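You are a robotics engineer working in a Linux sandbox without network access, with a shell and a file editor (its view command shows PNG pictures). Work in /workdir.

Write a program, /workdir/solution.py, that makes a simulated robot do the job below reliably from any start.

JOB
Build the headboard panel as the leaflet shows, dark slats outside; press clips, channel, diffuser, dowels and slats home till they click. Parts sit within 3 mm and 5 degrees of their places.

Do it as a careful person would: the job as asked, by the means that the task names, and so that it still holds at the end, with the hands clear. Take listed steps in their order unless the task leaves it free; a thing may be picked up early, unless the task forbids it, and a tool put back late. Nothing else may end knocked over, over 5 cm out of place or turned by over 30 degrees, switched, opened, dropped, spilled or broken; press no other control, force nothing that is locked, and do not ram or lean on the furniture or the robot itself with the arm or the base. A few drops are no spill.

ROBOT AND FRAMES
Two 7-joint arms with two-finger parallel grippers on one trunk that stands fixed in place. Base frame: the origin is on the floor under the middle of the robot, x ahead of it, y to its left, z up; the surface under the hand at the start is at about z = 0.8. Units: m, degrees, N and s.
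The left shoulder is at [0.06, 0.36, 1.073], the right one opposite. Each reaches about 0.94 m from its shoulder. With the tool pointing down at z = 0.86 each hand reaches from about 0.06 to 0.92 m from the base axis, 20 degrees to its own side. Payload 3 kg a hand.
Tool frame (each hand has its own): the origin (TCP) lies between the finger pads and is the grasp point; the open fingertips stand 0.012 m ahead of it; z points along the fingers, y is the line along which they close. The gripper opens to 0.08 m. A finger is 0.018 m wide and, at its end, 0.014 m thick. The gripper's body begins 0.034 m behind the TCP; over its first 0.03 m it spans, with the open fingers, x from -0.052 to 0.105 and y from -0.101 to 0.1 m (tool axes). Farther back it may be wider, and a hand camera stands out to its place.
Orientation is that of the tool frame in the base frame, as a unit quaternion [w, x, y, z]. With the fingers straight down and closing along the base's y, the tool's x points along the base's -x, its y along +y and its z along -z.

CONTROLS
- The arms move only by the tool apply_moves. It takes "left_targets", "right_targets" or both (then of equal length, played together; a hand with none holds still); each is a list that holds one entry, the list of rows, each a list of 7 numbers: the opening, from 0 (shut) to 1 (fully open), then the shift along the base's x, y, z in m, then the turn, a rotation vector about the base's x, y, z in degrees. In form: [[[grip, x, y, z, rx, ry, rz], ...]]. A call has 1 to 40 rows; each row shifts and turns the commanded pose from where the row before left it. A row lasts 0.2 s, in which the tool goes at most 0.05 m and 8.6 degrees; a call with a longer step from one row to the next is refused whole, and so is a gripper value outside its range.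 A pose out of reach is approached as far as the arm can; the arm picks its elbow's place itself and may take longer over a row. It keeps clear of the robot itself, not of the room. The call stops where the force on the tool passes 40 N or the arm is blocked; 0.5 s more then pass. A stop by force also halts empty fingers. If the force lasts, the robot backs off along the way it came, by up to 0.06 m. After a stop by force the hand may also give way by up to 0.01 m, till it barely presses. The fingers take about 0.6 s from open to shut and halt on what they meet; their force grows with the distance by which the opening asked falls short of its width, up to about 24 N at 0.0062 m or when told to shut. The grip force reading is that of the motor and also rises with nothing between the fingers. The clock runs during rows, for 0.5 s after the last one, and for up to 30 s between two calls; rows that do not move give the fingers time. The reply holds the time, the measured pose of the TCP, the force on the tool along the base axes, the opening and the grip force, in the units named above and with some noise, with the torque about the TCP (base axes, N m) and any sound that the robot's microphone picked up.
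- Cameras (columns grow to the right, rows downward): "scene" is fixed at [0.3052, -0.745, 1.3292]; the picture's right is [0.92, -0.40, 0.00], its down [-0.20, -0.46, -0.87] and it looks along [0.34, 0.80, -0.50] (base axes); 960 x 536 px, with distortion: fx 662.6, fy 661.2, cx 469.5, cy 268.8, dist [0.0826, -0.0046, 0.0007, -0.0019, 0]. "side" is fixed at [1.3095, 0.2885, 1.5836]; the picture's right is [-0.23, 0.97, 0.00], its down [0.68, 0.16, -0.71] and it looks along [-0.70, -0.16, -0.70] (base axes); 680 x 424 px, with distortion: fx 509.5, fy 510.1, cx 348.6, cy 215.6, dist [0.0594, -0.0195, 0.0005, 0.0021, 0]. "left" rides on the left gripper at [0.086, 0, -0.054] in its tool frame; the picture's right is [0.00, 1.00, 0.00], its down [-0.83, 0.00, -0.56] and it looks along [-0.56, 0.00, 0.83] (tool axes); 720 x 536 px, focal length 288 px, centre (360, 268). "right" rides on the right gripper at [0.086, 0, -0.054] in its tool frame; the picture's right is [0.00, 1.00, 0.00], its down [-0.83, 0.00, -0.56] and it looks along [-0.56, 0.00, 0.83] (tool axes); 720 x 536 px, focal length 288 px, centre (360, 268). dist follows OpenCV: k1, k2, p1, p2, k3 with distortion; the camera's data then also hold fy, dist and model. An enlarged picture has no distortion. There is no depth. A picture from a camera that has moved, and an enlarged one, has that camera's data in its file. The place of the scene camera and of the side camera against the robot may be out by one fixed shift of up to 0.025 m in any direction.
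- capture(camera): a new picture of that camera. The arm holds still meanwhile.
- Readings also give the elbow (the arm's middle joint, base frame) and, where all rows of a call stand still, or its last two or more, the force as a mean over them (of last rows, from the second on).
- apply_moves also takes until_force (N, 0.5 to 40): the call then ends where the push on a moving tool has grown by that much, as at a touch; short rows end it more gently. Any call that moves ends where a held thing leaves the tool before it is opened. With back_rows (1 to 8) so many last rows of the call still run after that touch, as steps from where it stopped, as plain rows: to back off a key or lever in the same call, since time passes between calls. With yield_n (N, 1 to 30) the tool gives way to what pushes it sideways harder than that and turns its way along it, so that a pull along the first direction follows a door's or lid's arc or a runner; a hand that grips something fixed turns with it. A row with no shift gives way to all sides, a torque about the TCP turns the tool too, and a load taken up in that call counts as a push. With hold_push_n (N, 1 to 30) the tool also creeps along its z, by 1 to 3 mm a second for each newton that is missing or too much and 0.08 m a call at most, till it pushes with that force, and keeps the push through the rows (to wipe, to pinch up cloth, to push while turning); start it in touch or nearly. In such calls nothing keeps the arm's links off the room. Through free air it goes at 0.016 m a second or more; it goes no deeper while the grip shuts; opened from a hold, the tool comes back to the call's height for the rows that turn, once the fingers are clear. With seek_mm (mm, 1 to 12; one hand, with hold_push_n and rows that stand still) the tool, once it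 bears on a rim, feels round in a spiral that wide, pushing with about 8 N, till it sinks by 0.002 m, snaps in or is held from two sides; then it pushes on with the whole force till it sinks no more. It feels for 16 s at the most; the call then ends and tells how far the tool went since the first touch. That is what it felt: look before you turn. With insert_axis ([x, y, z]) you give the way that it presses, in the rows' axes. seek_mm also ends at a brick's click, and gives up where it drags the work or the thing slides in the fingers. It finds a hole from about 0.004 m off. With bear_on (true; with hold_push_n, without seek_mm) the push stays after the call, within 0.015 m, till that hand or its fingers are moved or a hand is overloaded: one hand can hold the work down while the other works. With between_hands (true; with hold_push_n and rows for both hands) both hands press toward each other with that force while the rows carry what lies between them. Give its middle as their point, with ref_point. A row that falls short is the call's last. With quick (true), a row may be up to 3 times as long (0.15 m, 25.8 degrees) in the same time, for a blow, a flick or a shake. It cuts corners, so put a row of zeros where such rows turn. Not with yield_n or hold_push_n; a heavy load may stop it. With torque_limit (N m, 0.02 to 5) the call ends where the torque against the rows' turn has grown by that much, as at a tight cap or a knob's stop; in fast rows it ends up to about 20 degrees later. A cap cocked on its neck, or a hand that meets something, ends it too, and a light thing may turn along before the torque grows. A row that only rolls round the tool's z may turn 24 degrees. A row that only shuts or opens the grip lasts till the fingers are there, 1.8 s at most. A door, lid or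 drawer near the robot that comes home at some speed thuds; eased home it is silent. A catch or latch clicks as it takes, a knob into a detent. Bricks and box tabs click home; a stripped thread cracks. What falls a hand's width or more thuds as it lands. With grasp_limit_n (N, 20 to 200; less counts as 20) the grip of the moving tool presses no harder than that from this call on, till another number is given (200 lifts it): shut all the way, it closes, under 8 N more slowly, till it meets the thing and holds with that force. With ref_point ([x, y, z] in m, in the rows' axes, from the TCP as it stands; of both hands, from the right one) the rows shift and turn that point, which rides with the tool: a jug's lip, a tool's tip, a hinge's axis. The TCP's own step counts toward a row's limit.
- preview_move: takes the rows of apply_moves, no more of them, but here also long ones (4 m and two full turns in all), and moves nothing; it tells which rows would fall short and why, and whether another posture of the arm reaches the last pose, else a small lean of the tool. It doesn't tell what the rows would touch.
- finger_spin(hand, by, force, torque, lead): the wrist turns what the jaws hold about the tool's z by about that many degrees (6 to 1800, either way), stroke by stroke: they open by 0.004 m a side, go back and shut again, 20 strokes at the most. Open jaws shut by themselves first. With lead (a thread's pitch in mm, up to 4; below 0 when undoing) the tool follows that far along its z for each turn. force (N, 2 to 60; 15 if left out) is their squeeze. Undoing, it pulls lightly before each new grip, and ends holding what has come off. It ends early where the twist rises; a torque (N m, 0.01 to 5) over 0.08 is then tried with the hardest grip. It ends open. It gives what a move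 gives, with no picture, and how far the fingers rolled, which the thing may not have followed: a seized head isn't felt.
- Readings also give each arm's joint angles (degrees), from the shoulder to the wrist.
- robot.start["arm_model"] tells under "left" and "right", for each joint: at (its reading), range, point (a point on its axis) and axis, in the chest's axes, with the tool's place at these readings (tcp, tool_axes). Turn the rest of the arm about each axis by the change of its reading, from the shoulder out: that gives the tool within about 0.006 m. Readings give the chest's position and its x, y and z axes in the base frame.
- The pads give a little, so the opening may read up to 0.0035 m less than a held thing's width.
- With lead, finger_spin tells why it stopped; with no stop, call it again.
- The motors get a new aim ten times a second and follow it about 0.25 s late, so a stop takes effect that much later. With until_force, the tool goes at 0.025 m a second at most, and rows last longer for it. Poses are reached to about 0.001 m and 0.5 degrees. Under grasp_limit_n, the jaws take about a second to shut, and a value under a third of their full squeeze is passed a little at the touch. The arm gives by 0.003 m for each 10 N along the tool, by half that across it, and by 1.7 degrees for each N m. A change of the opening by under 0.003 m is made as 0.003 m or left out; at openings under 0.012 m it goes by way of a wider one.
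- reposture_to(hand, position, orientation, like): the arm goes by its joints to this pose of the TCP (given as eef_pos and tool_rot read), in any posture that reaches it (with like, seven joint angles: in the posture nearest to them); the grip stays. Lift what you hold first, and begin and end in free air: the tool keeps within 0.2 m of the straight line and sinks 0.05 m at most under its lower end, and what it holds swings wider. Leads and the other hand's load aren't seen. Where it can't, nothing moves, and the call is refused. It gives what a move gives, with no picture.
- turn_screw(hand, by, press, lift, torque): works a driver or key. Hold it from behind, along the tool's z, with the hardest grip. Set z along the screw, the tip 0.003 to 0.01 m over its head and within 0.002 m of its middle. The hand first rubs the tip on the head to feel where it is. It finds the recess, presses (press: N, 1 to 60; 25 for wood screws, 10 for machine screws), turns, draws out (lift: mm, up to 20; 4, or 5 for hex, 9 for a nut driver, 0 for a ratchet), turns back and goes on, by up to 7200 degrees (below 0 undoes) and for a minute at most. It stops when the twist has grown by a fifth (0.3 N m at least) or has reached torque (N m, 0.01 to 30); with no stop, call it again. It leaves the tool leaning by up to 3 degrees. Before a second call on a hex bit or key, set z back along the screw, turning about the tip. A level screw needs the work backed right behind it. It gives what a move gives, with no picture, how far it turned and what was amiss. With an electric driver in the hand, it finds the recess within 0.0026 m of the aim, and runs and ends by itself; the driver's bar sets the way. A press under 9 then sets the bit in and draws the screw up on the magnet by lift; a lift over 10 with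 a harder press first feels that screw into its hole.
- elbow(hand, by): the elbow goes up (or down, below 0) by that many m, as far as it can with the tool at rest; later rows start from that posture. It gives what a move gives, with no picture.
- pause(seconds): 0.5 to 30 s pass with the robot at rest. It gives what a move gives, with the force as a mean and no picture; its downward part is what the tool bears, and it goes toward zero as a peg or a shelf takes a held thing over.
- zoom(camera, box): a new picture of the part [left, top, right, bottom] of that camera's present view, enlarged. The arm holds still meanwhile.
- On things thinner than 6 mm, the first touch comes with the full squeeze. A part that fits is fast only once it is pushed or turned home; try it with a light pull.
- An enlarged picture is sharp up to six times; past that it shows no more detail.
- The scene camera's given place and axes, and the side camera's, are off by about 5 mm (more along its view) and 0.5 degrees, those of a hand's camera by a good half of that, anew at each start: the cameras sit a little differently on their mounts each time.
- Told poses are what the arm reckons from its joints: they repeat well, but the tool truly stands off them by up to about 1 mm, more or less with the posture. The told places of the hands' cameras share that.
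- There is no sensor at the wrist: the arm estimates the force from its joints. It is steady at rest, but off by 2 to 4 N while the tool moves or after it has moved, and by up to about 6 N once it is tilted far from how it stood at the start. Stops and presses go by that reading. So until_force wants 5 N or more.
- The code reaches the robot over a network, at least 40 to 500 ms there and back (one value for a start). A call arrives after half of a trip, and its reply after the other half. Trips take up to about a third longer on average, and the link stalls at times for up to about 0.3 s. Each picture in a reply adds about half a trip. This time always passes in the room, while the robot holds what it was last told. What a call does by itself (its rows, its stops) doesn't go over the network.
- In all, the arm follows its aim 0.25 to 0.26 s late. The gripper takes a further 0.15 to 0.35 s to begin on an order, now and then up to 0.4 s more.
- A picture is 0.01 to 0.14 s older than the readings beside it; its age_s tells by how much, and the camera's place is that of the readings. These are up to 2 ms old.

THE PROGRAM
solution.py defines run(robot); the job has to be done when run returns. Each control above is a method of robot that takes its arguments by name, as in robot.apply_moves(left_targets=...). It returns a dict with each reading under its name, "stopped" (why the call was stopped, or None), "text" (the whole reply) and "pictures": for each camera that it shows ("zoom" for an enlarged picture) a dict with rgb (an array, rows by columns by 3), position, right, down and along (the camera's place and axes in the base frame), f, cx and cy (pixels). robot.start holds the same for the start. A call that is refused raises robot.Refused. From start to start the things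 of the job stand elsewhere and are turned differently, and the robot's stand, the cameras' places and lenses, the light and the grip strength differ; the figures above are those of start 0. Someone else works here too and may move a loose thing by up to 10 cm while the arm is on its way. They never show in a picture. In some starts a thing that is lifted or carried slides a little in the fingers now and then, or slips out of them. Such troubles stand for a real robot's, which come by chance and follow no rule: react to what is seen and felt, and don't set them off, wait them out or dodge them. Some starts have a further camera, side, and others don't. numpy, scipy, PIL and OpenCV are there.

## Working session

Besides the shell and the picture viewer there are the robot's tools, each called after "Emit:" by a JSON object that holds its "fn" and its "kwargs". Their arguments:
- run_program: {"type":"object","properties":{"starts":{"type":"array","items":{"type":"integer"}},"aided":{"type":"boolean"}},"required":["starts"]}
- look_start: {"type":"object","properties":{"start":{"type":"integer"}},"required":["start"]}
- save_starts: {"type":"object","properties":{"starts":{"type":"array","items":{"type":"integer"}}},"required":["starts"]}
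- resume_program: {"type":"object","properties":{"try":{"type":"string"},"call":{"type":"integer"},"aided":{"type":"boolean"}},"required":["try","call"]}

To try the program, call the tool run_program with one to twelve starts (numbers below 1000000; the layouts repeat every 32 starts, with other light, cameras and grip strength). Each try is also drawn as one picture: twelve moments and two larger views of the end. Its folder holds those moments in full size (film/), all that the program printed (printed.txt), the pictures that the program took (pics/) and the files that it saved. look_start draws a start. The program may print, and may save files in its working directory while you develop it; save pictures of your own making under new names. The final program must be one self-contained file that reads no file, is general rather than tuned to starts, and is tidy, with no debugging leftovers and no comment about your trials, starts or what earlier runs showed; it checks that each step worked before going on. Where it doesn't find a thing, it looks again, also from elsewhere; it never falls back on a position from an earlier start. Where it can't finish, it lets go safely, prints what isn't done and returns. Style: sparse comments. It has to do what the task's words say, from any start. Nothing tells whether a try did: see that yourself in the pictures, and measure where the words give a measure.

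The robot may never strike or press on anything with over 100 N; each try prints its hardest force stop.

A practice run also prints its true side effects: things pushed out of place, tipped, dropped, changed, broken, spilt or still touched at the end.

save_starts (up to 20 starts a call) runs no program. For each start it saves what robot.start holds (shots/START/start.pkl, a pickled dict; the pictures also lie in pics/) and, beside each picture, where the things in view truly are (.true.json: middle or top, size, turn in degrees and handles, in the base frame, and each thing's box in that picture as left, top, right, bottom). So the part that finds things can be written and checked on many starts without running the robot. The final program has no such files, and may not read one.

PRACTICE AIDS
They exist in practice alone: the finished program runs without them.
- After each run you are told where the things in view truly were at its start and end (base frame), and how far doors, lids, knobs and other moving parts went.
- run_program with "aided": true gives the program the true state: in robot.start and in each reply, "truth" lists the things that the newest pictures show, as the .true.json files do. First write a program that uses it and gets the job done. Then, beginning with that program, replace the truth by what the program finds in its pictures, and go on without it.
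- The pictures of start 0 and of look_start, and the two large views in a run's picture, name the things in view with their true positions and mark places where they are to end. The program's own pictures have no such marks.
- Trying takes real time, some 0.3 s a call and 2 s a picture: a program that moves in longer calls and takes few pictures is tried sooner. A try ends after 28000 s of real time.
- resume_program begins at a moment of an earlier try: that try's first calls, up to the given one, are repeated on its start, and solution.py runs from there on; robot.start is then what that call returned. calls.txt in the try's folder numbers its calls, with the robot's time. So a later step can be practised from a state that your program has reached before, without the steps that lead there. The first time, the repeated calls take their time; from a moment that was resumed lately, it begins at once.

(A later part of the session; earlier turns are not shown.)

```bash
cd /workdir && cat src/g_plan.py
```

```text
# In mm: depths of grip, the grip's place along the part, and the heights over its home at which it is
# still free and at which it has surely entered.
Fitting = namedtuple("Fitting", "bites offset free entered clicks")
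FITTINGS = {RAIL: Fitting((15, 11, 7), 0, 16, 12, False),
            CLIP: Fitting((12, 9), 0, 5, 2.5, True),
            CHANNEL: Fitting((11, 8, 5.5), 15, 18, 8, True),
            BAR: Fitting((5,), 15, 4, 1.8, False),
            DIFFUSER: Fitting((8, 5.5), 15, 6, 2.5, True),
            DOWEL: Fitting((12,), 0, 12, 8.5, True),
            PALE: Fitting((11, 8, 5.5), 0, 22, 16, True),
            DARK: Fitting((11, 8, 5.5), 0, 22, 16, True)}
STEPS = [(RAIL, [Pose(MM * vec(x, 0, 11), rz(90)) for x in (108, -108)]),
         (CLIP, [Pose(MM * vec(x, 0, 8)) for x in (55, -55)]),
         (CHANNEL, [Pose(11.5 * MM * UP)]),
         (BAR, [Pose(10 * MM * UP)]),
         (DIFFUSER, [Pose(22.5 * MM * UP)]),
         (DOWEL, [Pose(ring + 3 * MM * UP, ry(90)) for ring in RINGS]),
         (PALE, [Pose(MM * vec(0, y, 9)) for y in (-52, 52)]),
         (DARK, [Pose(MM * vec(0, y, 9)) for y in (-104, 104)])]
FIXTURES = fixtures()
KEEP_OUT = [Thing(Shape("tools", (300, 700, 70)), Pose(MM * vec(330, -500, 8))),
            Thing(Shape("leaflet", (100, 540, 300)), Pose(MM * vec(305, 110, 78), ry(30)))]
BRINK = Thing(Shape("brink", (200, 2400, 200)), Pose(MM * vec(-280, 0, 0)))
CLEARANCE, RIM, HANDS_APART = 42.5 * MM, 19 * MM, 0.12
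FINGER = MM * np.array([(x, y, z) for x in np.linspace(-9, 9, 7) for y, z in (
    *((y, 12.4) for y in np.linspace(0, 14.2, 6)), *lattice((0, 7, 14.2), (8.5, 4.5, 0.5)),
    (9, -5.6), (18, -5.6), (23, -9.6), (28, -13.6), (36, -21))])
GRIPPER_BODY = MM * np.r_[lattice((-52, 0, 40), (-101, -50, 0, 50, 101), (-34,)), lattice((80, 105), (-25, 25), (-44,))]
DOWEL_ALONG = Pose((TIP + 3 * MM) * UP, ry(-90))

# Width: what the pads hold, if known; span: what they have to pass; ready: the part can be fitted from this grip.
Grip = namedtuple("Grip", "tool width span liking ready opening margin", defaults=(0.0, 0.0))


def room(points, obstacles):
    """Least distance from the obstacles for each set of points."""
    middle = points.reshape(-1, 3).mean(0)
    radius = np.linalg.norm(points - middle, axis=-1).max() + 0.01
    gaps = [t.distance(points).min(-1) for t in obstacles if t.distance(middle) < radius]
    return np.min(gaps + [np.full(points.shape[:-2], 0.01)], 0)


def fingers(opening):
    return np.stack([(FINGER + [0, opening / 2, 0]) * [1, side, 1] for side in (-1, 1)])


def leeway(points, obstacles):
    """Room beside the points; the surface under them may be nearer."""
    below, beside = room(points, obstacles), room(points + 4 * MM * UP, obstacles)
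    return np.where(below > 0.6 * MM, np.minimum(beside, below + 2.5 * MM), -1.0)


def block(size, step):
    """Points that fill a box of this size."""
    return lattice(*(np.linspace(-s / 2, s / 2, int(s / step) + 2) for s in size))


def frame(x, y):
    y = unit(y - x * (x @ y))
    return np.c_[x, y, np.cross(x, y)]


def level_frame(axis):
    """A frame with x along the axis and y level."""
    return frame(axis, np.cross(UP, axis) + [0, 1e-6, 0])


def stands(thing):
    return thing.shape.rod and abs(thing.pose.R[2, 0]) > 0.85


def tilt_of(tool):
    return np.degrees(np.arcsin(tool.R[2, 0]))


def levelling_tilt(shape, held):
    """The tool's tilt at which the held part is level, or a dowel upright."""
    if shape.long:
        return np.degrees(np.arctan(held.R[2, 0] / held.R[0, 0]))
    x, _, z = held.R[:, 0] if shape.rod else -held.R[:, 2]
    angle = np.degrees(np.arctan2(-x, z))
    if not shape.rod:
        return angle
    if abs(held.R[1, 0]) > 0.7:
        return 0.0
    return wrap(angle, 180) if abs(wrap(angle, 180)) < 30 else wrap(angle - 90, 180)


def bar_grips(thing):
    """Grips across a long part; one that is the wrong way up is best held toward an end, to be passed on."""
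    shape, fitting = thing.shape, FITTINGS[thing.shape]
    pose, size = as_it_lies(shape, thing.pose)
    upright, width = thing.pose.R[2, 2] > 0.85, size[1] if pose.R[2, 2] > 0.85 else None
    bites = fitting.bites if upright else min(size[2] / MM - 1.5, 17) * vec(1, 0.7, 0.45)
    for R, dislike in ((pose.R, 0), (level_frame(pose.R[:, 0]), 1))[:1 + (abs(pose.R[2, 1]) > 0.1)]:
        span = abs(R[:, 1] @ pose.R) @ size
        for flip, (k, bite), offset, tilt in product((0, 180), enumerate(bites), steps(60, 15), (0, -15)[:1 + (shape is RAIL)]):
            local = Pose(vec(-offset * MM, 0, size[2] / 2 + TIP - bite * MM), ry(tilt) @ DOWN)
            awkward = abs(offset - fitting.offset) / 20 if upright or not width else (60 - offset) / 30 + 4 * (offset < 45)
            yield Grip(Pose(pose.p, R @ rz(flip)) @ local, width, span, tilt / 12 - dislike - k - awkward,
                       upright and abs(offset) <= (60 if shape is RAIL else 30))


def clip_grips(thing):
    pose = thing.pose
    axis = 1 if abs(pose.R[2, 1]) < 0.7 else 0
    for sign, level, tilt, depth in product((1, -1), (True, False), (None, 0, -15, 15), (4, 1.5, -1)):
        y = sign * unit(pose.R[:, axis] * [1, 1, 0 if level else 1])
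        z = -pose.R[:, 2] if tilt is None else turn(tilt * y) @ -UP
        R = np.roll(frame(y, z), 1, 1)
        tool = Pose(pose.p - R[:, 2] * (TIP - depth * MM), R)
        if R[2, 2] > -0.8 or tilt_of(tool) < -20 or abs(y[2]) > 0.35:
            continue
        lean = levelling_tilt(CLIP, tool.inv() @ pose)
        ready = axis == 1 and abs(lean) < 5 and depth > 0
        left = abs(lean - np.clip(lean, -20, 33))
        yield Grip(tool, CLIP.size[axis], abs(y @ pose.R) @ CLIP.size, depth / 2 - 2 - left / 8 - abs(lean) / 20, ready)


def dowel_grips(thing):
    p, axis = thing.pose.p, thing.pose.R[:, 0]
    if stands(thing):
        for roll in range(0, 360, 30):
            R = level_frame(-axis * np.sign(axis[2])) @ rx(roll)
            yield Grip(Pose(p, R) @ DOWEL_ALONG.inv(), 10 * MM, 10 * MM, 3, True)
        return
    for sign, share in product((1, -1), (1, 0.5, 0)[:1 if abs(axis[2]) < 0.05 else 3]):
        base = Pose(p, level_frame(sign * unit(axis * [1, 1, share])))
        aligned = (1 - share) * abs(axis[2]) < 0.06
        for offset, depth, swivel in product((12, 14, 10, 17, 5, 0), (3.5, 2), (0, 15, -15, 30, -30)):
            tool = base @ Pose(vec(-offset * MM, 0, TIP - depth * MM - (1 - share) * sign * axis[2] * offset * MM), rz(swivel) @ DOWN)
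            span = 10 * MM / np.cos(np.radians(swivel)) + 18 * MM * abs(np.tan(np.radians(swivel)))
            if offset + abs(swivel) / 5 <= 17:
                yield Grip(tool, 10 * MM, span, depth - 3.5 - abs(offset - 12) / 5 - (swivel / 13) ** 2,
                           aligned and 10 <= offset <= 14 and abs(swivel) <= 15)
        for offset, depth, swivel in product((0, 3, -3, 5.5, -5.5), (3.5, 1.5, -1), steps(30, 10)):
            tool = base @ Pose([0, 0, 0], rz(90 + swivel)) @ Pose(vec(offset * MM, 0, TIP - depth * MM), DOWN)
            if aligned and abs(offset) + abs(swivel) / 4 < 11.5:
                yield Grip(tool, None, (31 if swivel else 30) * MM, min(depth / 2, 3 * depth) - 2 - abs(offset) / 4 - (swivel / 16) ** 2, False)


def all_grips(thing):
    maker = {DOWEL: dowel_grips, CLIP: clip_grips}.get(thing.shape, bar_grips)
    return [g for g in maker(thing) if -22 < tilt_of(g.tool) < 35]


def free_grips(thing, obstacles, scoop=False):
    """The ways to take the thing that leave the fingers room; scooping ones may take a neighbour of its kind along."""
    grips = [g._replace(ready=False, width=None) if scoop else g for g in all_grips(thing)]
    if not grips:
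        return []
    gaps = MM * vec(5, 3.5, 2.2, 1.3, 0.6, 12, 16, 20, 24)[:9 if scoop else 4]
    points = np.array([[g.tool @ fingers(g.span + 2 * gap) for gap in gaps] for g in grips])
    margins = np.minimum(leeway(points, obstacles), gaps[:, None])
    if scoop:
        margins = np.minimum(margins, leeway(points[:, 4], [t for t in obstacles if t.shape is not thing.shape])[:, None] + 0.5 * MM)
    body = room(np.array([g.tool @ GRIPPER_BODY for g in grips]), obstacles)
    free = []
    for grip, margin, clear in zip(grips, margins, body):
        near_gap, far_gap = gaps[margin.argmax(0)]
        least = margin.max(0).min()
        if least > (0.2 if scoop else 1) * MM and clear > 4 * MM and grip.span + near_gap + far_gap < 0.078:
            free.append(grip._replace(tool=grip.tool @ Pose([0, (far_gap - near_gap) / 2, 0]), margin=least,
                                      opening=grip.span + near_gap + far_gap, liking=grip.liking + 2 * min(least / MM, 3.5)))
    return free


def touches(thing):
    """Tool poses that rest the shut fingertips on top of the thing, with how far each is off its middle."""
    shape, yaw = thing.shape, thing.pose.yaw
    skin = thing.pose @ np.concatenate([middle + block(2 * half, 2 * MM) for middle, half in zip(shape.middles, shape.halves)])
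    skin = skin[thing.distance(skin) < 0.3 * MM]
    for quarter, along, across in product(range(0, 360, 90), steps(0.3, 0.15), steps(18, 3) * MM):
        tool = downward(thing.pose.p + rz(yaw) @ vec(along * max(shape.size[0], 0.05), across, 0), yaw + quarter)
        under = abs(tool.inv() @ skin)[:, :2]
        top, inner_top = (skin[(under < MM * (vec(9, 14) - inset)).all(1), 2].max(initial=0) for inset in (0, 2.9))
        if inner_top > max(top - 0.7 * MM, thing.pose.p[2]):
            yield abs(along) + abs(across) / 0.03, Pose([*tool.p[:2], top + TIP], tool.R)


def slides(thing, obstacles):
    """Level shifts that take the thing along a free way."""
    skin = thing.pose @ block(thing.shape.size, 5 * MM) + 3 * MM * UP
    least = min(room(skin, obstacles), MM) - MM
    for angle in range(0, 360, 30):
        way = rz(thing.pose.yaw + angle)[:, 0] * MM
        free = 5 * np.cumprod(room(skin + np.arange(5, 95, 5)[:, None, None] * way, obstacles) > least).sum()
        yield from (length * way for length in (15, 25, 40, 60, 90) if length <= free)


def freedom(thing, obstacles):
    """How easily the fingers get round the thing, from 0 to 3."""
    free = leeway(np.array([g.tool @ fingers(g.span + 6 * MM) for g in all_grips(thing)]), obstacles) > 2 * MM
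    return free.mean() + free.all(1).mean() + free.all(1).any()


def squared(shape, held):
    """The part's pose in the hand once the pads have centred it and turned it square."""
    if shape.rod:
        axis = held.R[:, 0]
        if abs(axis[1]) > 0.8:
            return Pose(held.p * [1, 0, 1], rz(90))
        sign = np.sign(axis[2] if abs(axis[2]) > 0.7 else axis[0])
        return Pose(held.p * [1, 0, 1], frame(unit(sign * axis * [1, 0, 1]), vec(0, 1, 0)))
    axis = held.R[:, abs(held.R[1]).argmax()]
    swing = np.cross(axis * np.sign(axis[1]), [0, 1, 0])
    R = turn(unit(swing) * np.degrees(np.arcsin(np.linalg.norm(swing)))) @ held.R
    return Pose(held.p * [1, 0, 1], R)


def ways_home(hand, shape, held, homes, obstacles):
    """The homes that the hand can bring the held part to, each with the part's and the tool's pose there."""
    turns = [rx(a) for a in range(0, 360, 45)] if shape.rod else [rz(0), rz(180)]
    ways = []
    for home, R in product(homes, turns):
        part = home @ Pose([0, 0, 0], R)
        tool = hand.board @ part @ held.inv()
        if hand.reaches(tool, 0.706) and -20 < tilt_of(tool) < 30:
            if shape is BAR or room(tool @ fingers(shape.size[1] + 5 * MM), obstacles).min() > 0.5 * MM:
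                facing = abs(wrap(hand.yaw_for(tool) + (90 * hand.side if shape is RAIL else 0)))
                ways.append((facing / 90 + 100 * max(hand.stretch(tool) - 0.69, 0), home, part))
    return [way[1:] for way in sorted(ways, key=lambda way: way[0])]
```

```bash
cd /workdir && sed -n 1,330p src/h_job.py
```

```text
class Attempt:
    """One part on its way into one home."""

    def __init__(self, hand, home):
        self.hand, self.home, self.snaps, self.seated = hand, home, Hand.snaps, False

    @property
    def felt(self):
        return self.seated or Hand.snaps > self.snaps


class Job:
    def __init__(self, robot):
        self.robot = robot
        self.hands = [Hand(robot, "right"), Hand(robot, "left")]
        self.loose, self.placed, self.letdowns, self.mirages, self.slid = [], [], [], [], []
        self.wanted = {RACK: 1, **{shape: len(homes) for shape, homes in STEPS}}
        self.mishaps = (Trouble, robot.Refused, ValueError, ArithmeticError)
        self.board, self.tried, self.upset, self.stale = Pose([0.6, 0, 0.827]), None, None, False

    def partner(self, hand):
        return self.hands[hand is self.hands[0]]

    def built(self, board):
        return [Thing(t.shape, board @ t.pose) for t in FIXTURES + self.placed]

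    def obstacles(self, hand, without=None):
        return (self.built(hand.board) + [Thing(t.shape, hand.board @ t.pose) for t in KEEP_OUT]
                + [t for t in self.loose if t is not without])

    def level(self, hand, pose):
        """The tool's height at which the fingers and their load pass over all that is on the bench."""
        hanging = -(hand.load.pose @ hand.load.shape.corners @ pose.R[2]).min() if hand.load else 0.0
        return max([self.board.p[2] + CLEARANCE] + [t.top + 0.01 for t in self.loose]) + max(hanging, TIP + 3 * MM)

    def over(self, hand, pose):
        """The tool's pose drawn back along the fingers to a level where it can move about."""
        return pose.moved(pose.R[:, 2] * max(self.level(hand, pose) - pose.p[2], 0) / pose.R[2, 2])

    def park(self, hand):
        rest = downward([0.45, self.board.p[1] + hand.side * 0.48, 1.06])
        if hand.pose.R[2, 2] > -0.75:
            hand.repose(downward(hand.aim.p + [0, hand.side * 0.08, 0.02]))
        if not hand.is_at(rest, 5):
            hand.go(self.over(hand, hand.aim), rest)
        if max(abs(hand.joints[2]), abs(hand.joints[4])) > 30:
            hand.repose(rest)

    def prepare(self):
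        for hand in self.hands:
            self.park(hand)
        for hand in self.hands:
            for attempt in range(3):
                try:
                    calibrate(hand)
                    break
                except Trouble:
                    if attempt == 2:
                        raise
            self.board = hand.board
            self.park(hand)
        self.survey()

    def survey(self, wide=False):
        """Looks over the whole bench with both hands and lists what lies loose."""
        stations = ((-.085, .02), (.06, .02), (.06, .22), (-.085, .22), (-.085, .42), (.06, .42))
        if wide:
            stations = ((-.12, .1), (.0, .1), (.12, .1), (.12, .32), (.0, .32), (-.12, .32), (-.12, .54), (.0, .54), (.12, .54))
        views = []
        for hand in self.hands:
            self.park(self.partner(hand))
            hand.set_opening(0 if hand.holds else 0.08)
            own = []
            for x, y in stations:
                hand.go(self.over(hand, hand.aim), hand.within_reach(downward(hand.board @ vec(x, hand.side * y, 0.2))))
                own.append(hand.look())
                if len(own) == 1 and self.placed:
                    self.track_board(hand, own[0], close=False)
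            hand.neutral = mat_tone(own, hand.board)
            for view in own:
                view.neutral = hand.neutral
            views += own
            self.park(hand)
        self.loose = find_loose(views, self.board, self.built(self.board), self.wanted, self.mirages, self.upset)
        self.stale = False
        log("survey", [(t.shape.name, *np.round(self.board.inv() @ t.pose.p / MM).astype(int).tolist(), round(float(t.worth), 2)) for t in self.loose])  # DEV

    def reachable_homes(self, hand, thing, held, homes):
        """Homes that the part can go to straight from this grip, by way of the other hand for a lying dowel."""
        if thing.shape.rod and abs(held.R[2, 0]) < 0.7:
            hand, held = self.partner(hand), DOWEL_ALONG
        return [home for home, _ in ways_home(hand, thing.shape, held, homes, self.built(hand.board))]

    def options(self, hand, thing, homes, scoop=False):
        """The best grips on a thing: one for fitting it at once, one for moving it."""
        best = {}
        for grip in sorted(free_grips(thing, self.obstacles(hand, thing), scoop), key=lambda g: -g.liking):
            if not hand.reaches(grip.tool, 0.712):
                continue
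            score = grip.liking - 60 * max(hand.stretch(grip.tool) - 0.68, 0) - abs(wrap(hand.yaw_for(grip.tool))) / 200
            score -= 3 * sum(h is hand and np.linalg.norm(t.p - grip.tool.p) < 0.015 and t.R[:, 0] @ grip.tool.R[:, 0] > 0.9
                             for h, t in self.letdowns)
            score -= 3 * max(-hand.side * (grip.tool.p[1] - self.board.p[1]) / 0.3, 0) ** 2
            if score > best.get(False, (-99,))[0]:
                best[False] = (score, grip)
            if grip.ready and score > best.get(True, (-99,))[0]:
                if self.reachable_homes(hand, thing, squared(thing.shape, grip.tool.inv() @ thing.pose), homes):
                    best[True] = (score, grip)
        return [(score + (5 + 5 * thing.moved) * direct, hand, thing, grip, direct) for direct, (score, grip) in best.items()]

    def choose(self, things, homes, hands=None):
        """The best of all ways to go on, or None."""
        for scoop in (False, True):
            plans = [plan for thing in things for hand in hands or self.hands for plan in self.options(hand, thing, homes, scoop)]
            if plans:
                break
        scarce = [hand for hand in self.hands if things and things[0].shape.rod and len(homes) > len(
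            {id(home) for home, _ in ways_home(hand, DOWEL, DOWEL_ALONG, homes, [])})]
        on_board = [t for t in things if FIXTURES[0].covers(self.board.inv() @ t.pose.p)]
        bonus = lambda hand, thing, direct: (4 * (direct and hand in scarce and hand.side < 0) + 10 * (thing.worth > 0.7)
                                             + 8 * (thing in on_board))
        return max(plans, key=lambda plan: plan[0] + bonus(plan[1], plan[2], plan[4]), default=None)

    def inspect(self, hand, thing, tool):
        """Takes two close pictures and fits the thing and its neighbours to them."""
        shape = thing.shape
        upright = self.over(hand, downward(tool.p, hand.yaw_for(tool)))
        aside = upright.R[:, 1] * np.sign(upright.R[:, 1] @ (hand.shoulder - upright.p))
        first = upright.moved(0.045 * aside - 0.03 * upright.R[:, 0] + UP * (0.09 if shape.long else 0.035))
        self.park(self.partner(hand))
        if hand.width < 0.05:
            hand.set_opening(0.07)
        views = []
        for station in (first, upright):
            hand.go(self.over(hand, hand.aim), hand.within_reach(station))
            views.append(hand.look(thing.pose @ shape.corners, 0.03 if thing.moved else 0.022))
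        others = near([t for t in self.built(hand.board) + self.loose if t is not thing], thing.pose, shape.size[0] / 2 + 0.03)
        before = thing.pose
        thing.pose, thing.worth = refine_close(shape, thing.pose, views, others)
        thing.inspected = True
        log("inspect", hand.name, shape.name, show(self.board.inv() @ thing.pose), "moved %.1f worth %.2f last %.2f" % (np.linalg.norm(before.p - thing.pose.p) / MM, thing.worth, merit(shape, thing.pose, views[1:], others, 0.6 * MM)))  # DEV
        if thing.worth < (0.6 if shape.long else 0.53) or merit(shape, thing.pose, views[1:], others, 0.6 * MM) < 0.65 * thing.worth:
            self.letdowns.append((hand, tool))
            self.mirages.append(Thing(shape, before))
            raise Trouble("the %s is not where it was" % shape.name)
        for other in self.loose:
            if other is not thing and other.distance(tool.p) < 0.035:
                slack = (1.5, 1.5, 1.5, 0.01, 4, 4) if other.shape.rod else (1, 1.5, 1.5, 3, 0.5, 0.5)
                other.pose = fit_pose(other.shape, other.pose, views, (2, 1), slack, [thing])[0]

    def ways_to_slide(self, thing):
        """Slides of the thing or of a neighbour, each with what it is worth."""
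        obstacles = self.obstacles(self.hands[0], thing)
        before, outline = freedom(thing, obstacles), thing.pose @ block(thing.shape.size, 5 * MM)
        for mover in [thing] + [t for t in obstacles if t in self.loose and t.shape is not RACK and t.distance(outline).min() < 0.018]:
            rest = [t for t in obstacles + [thing] if t is not mover]
            for shift in slides(mover, rest + [Thing(BRINK.shape, self.board @ BRINK.pose)]):
                moved, way = Thing(mover.shape, mover.pose.moved(shift)), unit(shift)
                after = freedom(moved, rest) if mover is thing else freedom(thing, [t for t in rest if t is not thing] + [moved])
                fall = floor_under(mover.pose, rest) - floor_under(moved.pose, rest)
                rolling = mover.shape.rod * (1 - abs(way @ mover.pose.R[:, 0]))
                repeats = sum(np.linalg.norm(p - mover.pose.p) < 0.012 and w @ way > 0.8 for p, w in self.slid)
                yield after - before - 4 * abs(shift @ way - 0.03) - 25 * fall - 0.5 * rolling - repeats, mover, shift

    def choose_slide(self, things):
        """The best slide that a hand can make: its worth, the hand, what it moves, the tool's first pose and the shift."""
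        best, holds = (-2.5, None, None, None, None), {}
        for worth, mover, shift in sorted((way for t in things for way in self.ways_to_slide(t)), key=lambda way: -way[0]):
            if worth < best[0]:
                break
            obstacles = self.obstacles(self.hands[0], mover)
            clear = lambda tool, path: (leeway(tool @ fingers(0).reshape(-1, 3) + path[:, None], obstacles).min() > 1.2 * MM
                                        and room(tool @ GRIPPER_BODY + path[:, None], obstacles).min() > 4 * MM)
            if mover not in holds:
                holds[mover] = [(off, tool) for off, tool in touches(mover) if clear(tool, np.zeros((1, 3)))]
            for (off, tool), hand in product(holds[mover], self.hands):
                score = worth - off - abs(wrap(tool.yaw - 180)) / 900 - max(hand.stretch(tool) - 0.55, 0)
                if score > best[0] and hand.reaches(tool, 0.71) and hand.reaches(tool.moved(shift), 0.71):
                    if clear(tool, np.linspace(0, 1, 12)[:, None] * shift):
                        best = (score, hand, mover, tool, shift)
        return best

    def slide(self, hand, thing, tool, shift):
        """Drags a thing along with the shut fingertips on its top."""
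        log("slide", hand.name, thing.shape.name, show(self.board.inv() @ thing.pose), "by", shift @ self.board.R / MM, "at", thing.pose.inv() @ tool.p / MM)  # DEV
        self.slid.append((thing.pose.p, unit(shift)))
        self.letdowns = [(h, t) for h, t in self.letdowns if thing.distance(t.p) > 0.04]
        self.park(self.partner(hand))
        hand.grip, self.stale = 0.0, True
        hand.go(self.over(hand, hand.aim), self.over(hand, tool))
        hover, pressed = tool.moved(UP * 2 * MM), tool.moved(-UP * 2.5 * MM)
        if hand.creep(hover):
            hand.settle(hover, 0.6)
            hand.play(hand.rows_to(hand.aim, pressed, 1.5 * MM) + hand.still(2))
            hand.feel(hand.aim.moved(shift), 4 * MM, 14)
            log("   slid", (hand.pose.p - tool.p) / MM, hand.force)  # DEV
        hand.go(self.over(hand, hand.aim), step=0.015)

    def pick(self, hand, thing, grip):
        """Grips and lifts the thing; returns its pose in the hand."""
        tool, shape = grip.tool, thing.shape
        self.letdowns.append((hand, tool))
        hand.grip = grip.opening / 0.08
        hand.go(self.over(hand, tool))
        if grip.margin < 3 * MM:
            entry = tool.moved(-tool.R[:, 2] * (0.02 if shape.long else 0.014))
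            if hand.creep(entry):
                hand.settle(entry, 0.35)
        if not hand.creep(tool):
            raise Trouble("something is in the way of the fingers at the " + shape.name)
        hand.settle(tool, 0.7)
        hand.set_opening(0)
        log("picked", hand.name, shape.name, "width %.1f of %.1f" % (hand.width / MM, (grip.width or 0) / MM), "off", (hand.pose.p - tool.p) / MM)  # DEV
        if not hand.holds or grip.width and not -4 * MM < hand.width - grip.width < 2.5 * MM:
            hand.set_opening(grip.opening)
            raise Trouble("the grip on the %s is not right" % shape.name)
        held = squared(shape, hand.pose.inv() @ thing.pose)
        if shape.rod and abs(held.R[1, 0]) > 0.8 and hand.width < 22 * MM:
            held = Pose(held.p)
        self.loose.remove(thing)
        hand.load = Thing(shape, held)
        if not hand.creep(hand.aim.moved((-tool.R[:, 2] if stands(thing) else UP) * 0.016), 9):
            hand.set_opening(grip.opening)
            raise Trouble("the %s does not come along" % shape.name)
        self.carry(hand, Pose(self.over(hand, hand.aim).p * UP + hand.aim.p * [1, 1, 0], hand.aim.R), step=0.025)
        self.letdowns.pop()

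    def carry(self, hand, *goals, step=0.04):
        hand.go(*goals, step=step)
        if not hand.holds:
            raise Trouble("the %s has slipped out" % hand.load.shape.name)

    def check_load(self, hand, view=None):
        """Measures how the part sits in the fingers."""
        load = hand.load
        view = view or hand.look(hand.pose @ load.pose @ load.shape.corners, 0.012)
        before = load.pose  # DEV
        load.pose, load.worth = refine_held(load.shape, load.pose, view)
        log("held", hand.name, load.shape.name, before.p / MM, "->", load.pose.p / MM, "turn", rotvec(load.pose.R @ before.R.T), "worth %.2f" % load.worth)  # DEV
        if load.worth < (0.58 if load.shape.long else 0.5):
            raise Trouble("the %s is not seen well in the hand" % load.shape.name)

    def useful_holds(self, thing, homes):
        """Hands and tool poses, in the thing's frame, from which it can be fitted."""
        tools = [thing.pose.inv() @ grip.tool for grip in all_grips(thing) if grip.ready and grip.liking > -3.9]
        return [(hand, tool) for hand, tool in product(self.hands, tools)
                if self.reachable_homes(hand, thing, squared(thing.shape, tool.inv()), homes)]

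    def spots(self, hand):
        """Tool and part poses for setting the load down on something flat, near and roomy ones first."""
        shape, held = hand.load.shape, hand.load.pose
        tilt = np.clip(levelling_tilt(shape, held), -20, 33)
        obstacles, spots = self.obstacles(hand), []
        for yaw in (0, 90, -90, 180):
            R = hand.board.R @ downward(UP, yaw, tilt).R
            extent = abs(hand.board.R.T @ R @ held.R) @ shape.size / 2
            lift = max(MM - extent[2] - ((fingers(hand.width) - held.p) @ R[2]).min(), 0)
            places = lattice(steps(0.12, 0.015), steps(0.42, 0.015))
            edge = abs(places) + extent[:2]
            on_board = (edge < vec(0.118, 0.126) - (0.015 if not shape.long else -0.002)).all(1)
            on_mat = (edge < (0.135, 0.41)).all(1) & (abs(places[:, 1]) - extent[1] > 0.15)
            off_holes = np.linalg.norm(places[:, None] - RINGS[:, :2], axis=-1).min(1) > 0.02
            middles = hand.board @ np.c_[places, extent[2] + MAT * on_mat][on_mat | on_board & off_holes]
            cores = middles[:, None] + np.outer(np.linspace(-0.5, 0.5, 13), R @ held.R[:, 0]) * shape.size[0]
            clear = np.min([np.where(t.top > middles[:, 2] - extent[2] + MM, t.distance(cores).min(1), 1) for t in obstacles], 0)
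            for middle, gap in zip(middles, clear - shape.size[1] / 2):
                part = Pose(middle, R @ held.R)
                tool = part.moved(UP * lift) @ held.inv()
                if gap > 2 * MM and hand.reaches(tool):
                    spots.append((np.linalg.norm(tool.p - hand.pose.p) + abs(yaw) / 3000 + 10 * max(0.028 - gap, 0), tool, part))
        return [spot[1:] for spot in sorted(spots, key=lambda spot: spot[0])]

    def resting_place(self, hand, homes):
        """A tool pose that sets the load down where it can be gripped for fitting, and the thing as it will lie."""
        shape, obstacles = hand.load.shape, self.obstacles(hand)
        hull = block(shape.size, 5 * MM)
        found, holds = [], None
        for tool, part in self.spots(hand):
            lying = Thing(shape, part if shape is not CLIP else Pose(part.p, rz(tool.yaw)))
            holds = self.useful_holds(lying, homes) if holds is None else holds
            takers = {h for h, grip in holds if h.reaches(lying.pose @ grip, 0.695)}
            points = np.r_[part @ hull + 3 * MM * UP, (tool @ fingers(hand.width + 0.012)).reshape(-1, 3) + 1.5 * MM * UP]
            if (takers or not found) and min(leeway(points, obstacles), room(tool @ GRIPPER_BODY, obstacles)) > 3 * MM:
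                scores = [plan[0] for h in takers for plan in self.options(h, lying, homes) if plan[4]]
                found.append((max(scores, default=-99) - len(found) / 10, tool, lying))
                if not holds or found[-1][0] > 9.5 or len(found) > 15:
                    break
        if found:
            return max(found, key=lambda spot: spot[0])[1:]
        tool = Pose([*self.board.p[:2] + (0, hand.side * 0.07), self.board.p[2] + TIP], hand.aim.R)
        return tool, Thing(shape, tool @ hand.load.pose)

    def set_down(self, hand, homes):
        tool, thing = self.resting_place(hand, homes)
        log("set down", hand.name, thing.shape.name, show(self.board.inv() @ thing.pose), "tilt %.0f" % tilt_of(tool))  # DEV
        self.carry(hand, self.over(hand, hand.aim), tool.moved(UP * (self.over(hand, tool).p[2] - tool.p[2])))
        if hand.creep(tool.moved(UP * 6 * MM)):
            hand.feel(tool.moved(-UP * 1.5 * MM), 1.5 * MM, 5)
        self.let_go(hand, 0.012)
        self.loose.append(thing)
        self.tried, thing.moved = None, True

    def let_go(self, hand, extra):
        """Opens the fingers and draws them back; where they drag something along, they open farther."""
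        hand.load, clear = None, self.over(hand, hand.aim)
        for _ in range(3):
            hand.set_opening(hand.width + extra)
            hand.ease()
            if hand.feel(clear, 5 * MM, 6):
                break
            log("   drag", hand.force, hand.stopped)  # DEV
        hand.go(clear, step=0.02)

    def hand_over(self, giver):
        """Passes a dowel that lies across one hand's fingers on, so that it points along the other's."""
        taker, side = self.partner(giver), giver.side
        meeting = vec(self.board.p[0], self.board.p[1] / 2, self.board.p[2] + 0.085)
        offer = downward(meeting, -90 * side, -45)
        offer = offer.moved(-offer.R @ giver.load.pose.p)
        approach = offer.moved(vec(0, side * 0.03, 0.04))
        self.carry(giver, downward(approach.p))
        giver.repose(approach, leaning=True)
        self.carry(giver, offer)
        self.check_load(giver)
        if not can_pass(giver.load.pose):
            giver.repose(downward(approach.p))
            return False
        dowel = taker.board @ giver.board.inv() @ giver.pose @ giver.load.pose
        R = downward(meeting, 90 * side, -45).R
        back = Pose(dowel.p - R[:, 2] * 0.095, R)
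```

```bash
cd /workdir && sed -n 330,660p src/h_job.py; cat spy.py
```

```text
        back = Pose(dowel.p - R[:, 2] * 0.095, R)
        taker.grip = 0.3
        taker.go(downward(back.p - [0, side * 0.05, 0]))
        taker.repose(back, leaning=True)
        taker.go(Pose(dowel.p - R[:, 2] * 0.038, R), step=0.02)
        view = taker.look(dowel @ DOWEL.corners, 0.015)
        seen, quality = fit_pose(DOWEL, dowel, [view], (2, 1, 0.5), (1, 1, 1, 0.01, 1, 1), [Thing(FINGERTIPS, giver.pose @ Pose(UP * MM))])
        log("offer", (seen.p - dowel.p) @ R / MM, "q %.2f" % quality)  # DEV
        if quality < 0.5:
            raise Trouble("the dowel is not seen in the other hand")
        goal = Pose(seen.p - R[:, 2] * (TIP + max(3 * MM, 13.5 * MM + giver.load.pose.p[0])), R)
        if not taker.creep(goal):
            raise Trouble("the hands are in each other's way")
        taker.settle(goal, 0.4)
        taker.set_opening(0)
        if not taker.holds:
            raise Trouble("the dowel was not taken over")
        taker.load, giver.load = Thing(DOWEL, squared(DOWEL, taker.pose.inv() @ seen)), None
        giver.set_opening(0.024)
        giver.go(giver.aim.moved(-giver.aim.R[:, 2] * 0.06), step=0.03)
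        self.park(giver)
        self.carry(taker, taker.aim.moved(UP * 0.03))
        taker.repose(downward(taker.aim.p))
        return True

    def roll_over(self, giver):
        """Passes a long part to the other hand, which takes it by its other faces and so turns it a quarter round."""
        taker, load, side = self.partner(giver), giver.load, giver.side
        meeting = vec(min(self.board.p[0], 0.56), self.board.p[1] / 2, self.board.p[2] + 0.115)
        offer, wait = (downward(meeting + [0, s * y, 0], -90 * s) for s, y in ((side, HANDS_APART / 2), (-side, 0.2)))
        self.carry(giver, self.over(giver, giver.aim), offer)
        self.check_load(giver)
        lean = max((45, -45), key=lambda angle: (ry(angle) @ offer.R @ load.pose.R)[2, 2])
        self.carry(giver, Pose(offer.p, ry(lean) @ offer.R))
        part = taker.board @ giver.board.inv() @ giver.pose @ load.pose
        R = np.round((ry(-lean) @ wait.R).T @ part.R)
        _, width, height = abs(R) @ load.shape.size
        held = Pose([-HANDS_APART - load.pose.p[0], 0, TIP + height / 2 - min(height - 2.5 * MM, 15 * MM)], R)
        goal = part @ held.inv()
        back = goal.moved(-goal.R[:, 2] * 0.05)
        taker.grip = (width + 0.016) / 0.08
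        taker.go(Pose(wait.p + UP * 0.04, wait.R), back.moved([0, -side * 0.06, 0]), back)
        if not taker.creep(goal):
            raise Trouble("the hands are in each other's way")
        taker.set_opening(0)
        log("roll", giver.name, lean, "width %.1f of %.1f" % (taker.width / MM, width / MM), "off", (taker.pose.p - goal.p) @ goal.R / MM, "F", taker.force)  # DEV
        if not -4 * MM < taker.width - width < 2.5 * MM:
            taker.set_opening(0.08)
            raise Trouble("the %s was not taken over" % load.shape.name)
        taker.load, giver.load = Thing(load.shape, held), None
        giver.set_opening(giver.width + 0.016)
        back = giver.aim.moved(-giver.aim.R[:, 2] * 0.05)
        giver.go(back, back.moved([0, side * 0.08, 0]), Pose(offer.p + [0, side * 0.14, 0.04], offer.R), step=0.03)
        self.park(giver)
        self.carry(taker, Pose(taker.aim.p, wait.R))
        return taker

    def track_board(self, hand, view, close=True):
        """Follows the board, which has play in its jig and may slide with the mat; tells whether it was seen."""
        load = [Thing(hand.load.shape, view.tool @ hand.load.pose)] if hand.load else []
        guess = hand.board
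        for far in (False, True):
            if far:
                turns = [Pose(guess.p, rz(angle) @ guess.R) for angle in steps(9, 1.5)]
                guess = scan(RING_EDGES, turns, MM * lattice(steps(90, 2), steps(90, 2), (0,)), [view], 1.3 * MM, load)[0]
            others = self.built(guess)[len(FIXTURES):] + load
            board = scan(RING_EDGES, [guess], MM * lattice(steps(3, 0.75), steps(3, 0.75), (0,)), [view], 0.4 * MM, others)[0]
            board, quality = fit_pose(RING_EDGES, board, [view], (0.9, 0.6), (2, 2, 0.7, 0.1, 0.1, 0.5 + far), others)
            log("board", hand.name, "FAR" * far, (board.p - hand.board.p) / MM, "yaw %.2f q %.2f" % (board.yaw, quality))  # DEV
            if quality > 0.44 + 0.06 * far:
                board, partner = Pose(board.p, rz(board.yaw)), self.partner(hand)
                if far:
                    partner.board = self.board = board @ hand.board.inv() @ partner.board
                if far or close:
                    hand.board = board
                return True
        return False

    def beside(self, hand, tool, height, side=1):
        """A pose near this one from which the camera sees past the fingers and their load."""
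        aside = side * tool.R[:, 1] * np.sign(tool.R[:, 1] @ (self.board.p - tool.p + 0.05 * (hand.shoulder - tool.p)))
        return hand.within_reach(tool.moved(0.04 * aside + UP * (self.level(hand, tool) + height - tool.p[2])))

    def install(self, hand, homes):
        """Puts the load into one of the homes; tells whether it did, else the part has to be gripped anew."""
        load, fitting = hand.load, FITTINGS[hand.load.shape]
        home = None
        for attempt in range(4):
            ways = self.ways(hand, [home] if home else homes)
            if not ways:
                return False
            home, part = ways[0]
            self.carry(hand, self.over(hand, hand.aim), self.beside(hand, hand.board @ part @ load.pose.inv(), 0, (-1) ** attempt))
            view = hand.look()
            self.check_load(hand, view if load.shape.long else None)
            before = hand.board
            if not self.track_board(hand, view) or np.linalg.norm(hand.board.p - before.p) > 5 * MM or not self.ways(hand, [home]):
                continue
            goal = hand.board @ part @ load.pose.inv()
            if load.shape is BAR:
                goal.p[2] = hand.board.p[2] + RIM + TIP
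            self.tried = Attempt(hand, home)
            if self.insert(hand, goal, fitting):
                return True
            height = (hand.pose.p[2] - goal.p[2]) / MM
            hand.ease()
            freed = hand.feel(hand.aim.moved(UP * max(fitting.free + 6 - height, 6) * MM), force=9)
            if height > fitting.free + 3:
                raise Trouble("something is in the way of the " + load.shape.name)
            if not freed:
                self.let_go(hand, 0.006)
                return True
        return False

    def ways(self, hand, homes):
        load = hand.load
        ways = ways_home(hand, load.shape, load.pose, homes, self.built(hand.board))
        shared = [home for home, _ in ways_home(self.partner(hand), load.shape, load.pose, homes, [])]
        return sorted(ways, key=lambda way: way[0] in shared) if load.shape.rod else ways

    def insert(self, hand, goal, fitting):
        """Lowers the load into place, presses it home and lets go; tells whether it went in."""
        shape = hand.load.shape
        height = lambda: (hand.pose.p[2] - goal.p[2]) / MM
        inward = unit((hand.shoulder - goal.p) * [1, 1, 0]) * MM
        hover = goal.moved(UP * (fitting.free + 3) * MM + 0.2 * inward)
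        self.carry(hand, Pose(hover.p * [1, 1, 0] + UP * hand.aim.p[2], hover.R))
        if hand.creep(hover):
            hand.settle(hover)
        rel = lambda tag: log("  ", tag, (hand.pose.p - goal.p) / MM, "F", hand.force, "w %.1f" % (hand.width / MM), "snaps", hand.snaps, (hand.stopped or "")[:60])  # DEV
        rel("hover")  # DEV
        hand.feel(hand.aim.moved(-UP * (height() + (-0.5 if shape is BAR else 1.5)) * MM), 2 * MM, 6)
        rel("touch")  # DEV
        if hand.holds and fitting.entered < height() < fitting.free + 3:
            tip = hand.pose.R @ hand.load.pose.p
            hand.push(7, TWIST if shape.rod else CIRCLE, ref_point=tip.tolist())
            rel("dither")  # DEV
        if hand.holds and fitting.entered < height() < fitting.free + 3:
            hand.push(10, seek_mm=3)
            rel("seek")  # DEV
        if not hand.holds:
            raise Trouble("the %s has slipped out" % shape.name)
        if height() > fitting.entered:
            return False
        last, drift = 0, 0.11 if shape.rod else 0.06
        for force in {BAR: (), RAIL: (8,), DOWEL: (13, 18)}.get(shape, (14, 20, 26)):
            if self.tried.felt or height() < -2:
                break
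            hand.push(force, np.r_[np.tile([*(inward * drift * (force - last) / 3), 0, 0, 0], (3, 1)), np.zeros((4, 6))])
            last = force
            rel("push %d" % force)  # DEV
        self.tried.seated = not fitting.clicks and height() < 1.8
        self.let_go(hand, 0.012 if shape is BAR else 0.006)
        return True

    def offset(self, hand, shape, home, side):
        """Looks at a part in its home; returns how far it is off (mm, in the board's axes), or None."""
        place = hand.board @ home.p
        yaw = hand.yaw if abs(wrap(hand.yaw - home.yaw, 180)) < 20 or not shape.long else home.yaw
        hand.grip = max(hand.grip, 0.6)
        hand.go(self.over(hand, hand.aim), self.beside(hand, downward(place, yaw), 0.02, side))
        view = hand.look()
        self.placed.append(Thing(shape, home))
        self.track_board(hand, view)
        self.placed.pop()
        pose, worth = refine_placed(shape, hand.board @ home, view, self.built(hand.board))
        found = hand.board.inv() @ pose
        gaps = np.array([found @ end - home @ end for end in (vec(shape.size[0] / 2, 0, 0) * s for s in (-1, 1))]) / MM
        log("placed", shape.name, "gaps", gaps.ravel(), "worth %.2f" % worth, "felt", self.tried.felt)  # DEV
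        return abs(gaps).max(0) if worth > (0.6 if shape.long else 0.5) else None

    def press(self, hand, shape, home, step):
        """Presses on the middle of the part with shut fingertips, ever harder till it clicks."""
        point = home.p * [1, 1, 0] + vec(0, 0.05 * hand.side * (shape is RAIL), Thing(shape, home).top + TIP)
        tool = hand.board @ downward(point, -90 * hand.side if shape is RAIL else 0)
        hand.grip = 0.0
        hand.go(self.over(hand, hand.aim), self.over(hand, tool))
        hand.feel(tool.moved(-UP * 2 * MM), force=6)
        row, clicks = [0, *(step * (0.15 * hand.inward - UP)), 0, 0, 0], FITTINGS[shape].clicks
        for _ in range(int(9 * MM / step) + 1 if clicks else 1):
            free = hand.play([row] * 3 + hand.still(1))
            log("   top", (hand.pose.p - tool.p) / MM, hand.force, hand.snaps, (hand.stopped or "")[:70])  # DEV
            if not free or self.tried.felt:
                break
        hand.go(self.over(hand, tool), step=0.015)

    def secure(self, shape, homes):
        """Makes sure that the part just tried is home, pressing it again if need be, and ticks that home off."""
        tried, hand, home, clicks = self.tried, self.tried.hand, self.tried.home, FITTINGS[shape].clicks
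        if hand.stretch(downward(hand.board @ home.p)) > 0.706:
            hand = self.partner(hand)
        self.park(self.partner(hand))
        for step in (1.5 * MM, 3 * MM, 5 * MM, None):
            gaps = self.offset(hand, shape, home, 1)
            if gaps is None or gaps[:2].max() > 2.8:
                gaps = self.offset(hand, shape, home, -1)
            if gaps is None and tried.felt:
                break
            if gaps is None or gaps[:2].max() > 2.8 or gaps[2] > 2.2 and (step is None or shape is BAR):
                self.tried = None
                raise Trouble("the %s does not sit in its place" % shape.name)
            if gaps[2] <= 2.2 and (tried.felt or not clicks or step is None):
                break
            self.press(hand, shape, home, step)
        if clicks and not tried.felt:
            print("One %s is in its place and was pressed hard, but no click was heard." % shape.name)
        self.placed.append(Thing(shape, home))
        self.wanted[shape] -= 1
        self.tried = None
        homes.remove(home)

    def advance(self, shape, homes):
        """Fits one part, or at least brings one to a better place."""
        things = [t for t in self.loose if t.shape is shape]
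        for thing, home in product(things, homes):
            if is_over(self.board.inv() @ thing.pose, home, shape):
                self.tried = Attempt(min(self.hands, key=lambda h: h.stretch(downward(thing.pose.p))), home)
                self.loose.remove(thing)
                return
        plan = self.choose(things, homes)
        if plan is None or sum(plan[2].distance(tool.p) < 0.02 for _, tool in self.letdowns) > 1:
            worth, hand, thing, tool, shift = self.choose_slide([plan[2]] if plan else things)
            if hand and (plan is None or worth > -0.6):
                return self.slide(hand, thing, tool, shift) if thing.inspected else self.inspect(hand, thing, tool)
        if plan is None:
            raise Trouble("no %s is found that can be gripped" % shape.name)
        promise, hand, thing, grip, _ = plan
        self.inspect(hand, thing, grip.tool)
        plan = self.choose([thing], homes, [hand])
        if plan is None or plan[0] < promise - 4:
            return
        _, _, _, grip, direct = plan
        log("plan", hand.name, shape.name, "direct" if direct else "move", "score %.1f margin %.1f opening %.1f" % (plan[0], grip.margin / MM, grip.opening / MM), show(self.board.inv() @ grip.tool @ Pose([0, 0, 0], DOWN)))  # DEV
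        self.pick(hand, thing, grip)
        if direct and shape.rod and not stands(thing):
            direct = self.hand_over(hand)
            hand = self.partner(hand) if direct else hand
        while shape.long and grip.width and hand.load.pose.R[2, 2] > -0.7 and hand.load.pose.p[0] < -38 * MM:
            hand = self.roll_over(hand)
        if not (direct and self.install(hand, homes)):
            self.set_down(hand, homes)

    def recover(self, homes):
        """Empties both hands and draws them back."""
        for hand in sorted(self.hands, key=lambda h: h.holds):
            for _ in range(3):
                try:
                    hand.wait()
                    hand.aim = hand.pose
                    if hand.pose.R[2, 2] > -0.75:
                        hand.go(hand.aim.moved(-hand.aim.R[:, 2] * 0.05), step=0.02)
                        hand.repose(downward(hand.aim.p + [0, hand.side * 0.05, 0]))
                    if hand.holds and hand.load:
                        self.set_down(hand, homes)
                    hand.load = None
                    hand.go(self.over(hand, hand.aim), step=0.015)
                    self.park(hand)
                    break
                except self.mishaps as trouble:
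                    log("recover:", trouble)  # DEV
                    continue

    def complete(self, shape, homes):
        """Fills the homes; after a setback it looks everything over again."""
        effort, setbacks, self.letdowns = 0, 0, []
        while homes:
            count = len(homes)
            try:
                if self.tried:
                    self.secure(shape, homes)
                elif self.stale:
                    self.survey(wide=setbacks > 1 and (setbacks % 2 or not any(t.shape is shape for t in self.loose)))
                else:
                    self.advance(shape, homes)
            except self.mishaps as trouble:
                log("TROUBLE", trouble, "" if isinstance(trouble, Trouble) else traceback.format_exc())  # DEV
                give_up()  # DEV
                self.stale, self.upset, setbacks = True, shape, setbacks + 1
                if setbacks > 8:
                    raise
                self.recover(homes)
            effort, setbacks = (effort + 1, setbacks) if len(homes) == count else (0, 0)
            if effort > 40:
                raise Trouble("the %s cannot be brought home" % shape.name)


def can_pass(held):
    return -17 * MM < held.p[0] < -8.5 * MM and 3 * MM < held.p[2] < 12 * MM and abs(held.R[2, 0]) < 0.12


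def is_over(pose, home, shape):
    """Whether the part has entered this home."""
    gap = (pose.p - home.p) / MM
    return (np.linalg.norm(gap[:2]) < 2.5 and gap[2] < FITTINGS[shape].entered and abs(pose.R[:, 0] @ home.R[:, 0]) > 0.995
            and (shape.rod or pose.R[2, 2] > 0.9))


FINGERTIPS = Shape("fingertips", (18, 38, 23))
TWIST = np.outer((8, 8, -8, -8, -8, -8, 8, 8, 0), (0, 0, 0, 0, 0, 1))
CIRCLE = np.pad(np.diff(np.r_[[[0, 0, 0]], circle(8)[0], [[1, 0, 0], [0, 0, 0]]], axis=0) * 0.9 * MM, ((0, 0), (0, 3)))


def run(robot):
    robot = Spy(robot)  # DEV
    job = Job(robot)
    try:
        if not restore(job):  # DEV
          job.prepare()  # DEV2
        for shape, homes in STEPS:
            homes = [h for h in homes if not any(np.allclose(t.pose.p, h.p) for t in job.placed)]  # DEV
            if homes:  # DEV
              job.complete(shape, list(homes))  # DEV2
        for hand in job.hands:
            job.park(hand)
        print("The panel is assembled.")
    except job.mishaps as trouble:
        job.recover([])
        missing = ", ".join("%d x %s" % (job.wanted[shape], shape.name) for shape, _ in STEPS if job.wanted[shape])
        print("Stopped, because %s. Not fitted: %s." % (trouble, missing))


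import pickle, os, time, traceback, glob
np.set_printoptions(suppress=True, precision=1, linewidth=200)
LOG = None
CALLS = [0]
META = []
def log(*a):
    global LOG
    if LOG is None: LOG = open('log.txt', 'w', buffering=1)
    print('%4d' % CALLS[0], *a, file=LOG)
def show(p): return '%s yaw %.1f rv %s' % (np.round(p.p * 1e3, 1), p.yaw, np.round(rotvec(rz(-p.yaw) @ p.R)[:2], 1))
def seen(h, v):
    with open('views.pkl', 'ab') as f:
        pickle.dump(dict(call=CALLS[0], hand=h.name, f=v.f, cx=v.centre[0] + .5, cy=v.centre[1] + .5, tp=v.tool.p, tR=v.tool.R, op=v.opening, mp=h.mount.p, mR=h.mount.R, neutral=h.neutral,
                         board=None if h.board is None else (h.board.p, h.board.R), load=None if h.load is None else (h.load.shape.name, h.load.pose.p, h.load.pose.R)), f)
class Spy:
    def __init__(s, robot):
        s.r = robot; s.Refused = robot.Refused; s.start = robot.start; s.f = open('trace.txt', 'w', buffering=1)
        if 'arm_model' not in s.start: s.start['arm_model'] = pickle.load(open('/workdir/shots/2/start.pkl', 'rb'))['arm_model']
    def __getattr__(s, n):
        def call(**k):
            try: r = getattr(s.r, n)(**k)
            except s.Refused as e:
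                print(CALLS[0], n, 'REFUSED', e, file=s.f); raise
            CALLS[0] += 1
            if n not in ('capture', 'zoom'):
                h = k.get('hand') or ('left' if 'left_targets' in k else 'right')
                who = '/'.join(f.name for f in traceback.extract_stack()[-5:-1])
                extra = [l for l in r['text'].split('\n') if not l.startswith(('left', 'right', 'chest', 'clock', 'stops so'))]
                print(CALLS[0], 't%.0f cpu%.0f' % (r['clock'], time.process_time()), who, h[0], np.array(r[h + '_eef_pos']) * 1e3, 'F', np.array(r[h + '_wrist_force']), 'w%.1f' % (r[h + '_gripper_width'] * 1e3),
                      np.round(r[h + '_joint angles'], 2 if 'settle' in who else 0).tolist(), {a: b for a, b in k.items() if a in ('until_force', 'hold_push_n', 'seek_mm')} or '', extra or '', file=s.f)
            return r
        return call
NAMES = {s.name: s for s in (RACK, RAIL, PALE, DARK, BAR, DIFFUSER, CHANNEL, DOWEL, CLIP)}
def _t(ts): return [(t.shape.name, t.pose.p, t.pose.R, t.worth) for t in ts]
_advance = Job.advance
def advance(job, shape, homes):
    pickle.dump(dict(call=CALLS[0], loose=_t(job.loose), placed=_t(job.placed), wanted={s.name: n for s, n in job.wanted.items()}, board=(job.board.p, job.board.R),
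                     hands=[(h.mount.p, h.mount.R, h.board.p, h.board.R, h.neutral, h.grip, h.aim.p, h.aim.R) for h in job.hands]), open('state_%04d.pkl' % CALLS[0], 'wb'))
    log('--- advance', shape.name, len(homes), 'cpu %.0f' % time.process_time())
    return _advance(job, shape, homes)
Job.advance = advance
def load_state(job, f):
    S = pickle.load(open(f, 'rb')); T = lambda l: [Thing(NAMES[n], Pose(p, R), w) for n, p, R, w in l]
    job.loose, job.placed, job.wanted, job.board = T(S['loose']), T(S['placed']), {NAMES[n]: c for n, c in S['wanted'].items()}, Pose(*S['board'])
    for h, c in zip(job.hands, S['hands']):
        h.mount, h.board, h.neutral, h.grip, h.aim = Pose(*c[:2]), Pose(*c[2:4]), c[4], c[5], Pose(*c[6:])
    return S
def restore(job):
    if job.robot.start['clock'] < .5: return False
    words = open('/workdir/resume.txt').read().split()
    CALLS[0] = load_state(job, words[0])['call']; job.stale = 'stale' in words
    return True
TROUBLES = [0]
def give_up(limit=14):
    TROUBLES[0] += 1
    if TROUBLES[0] >= limit: raise Trouble('DEV LIMIT')
```

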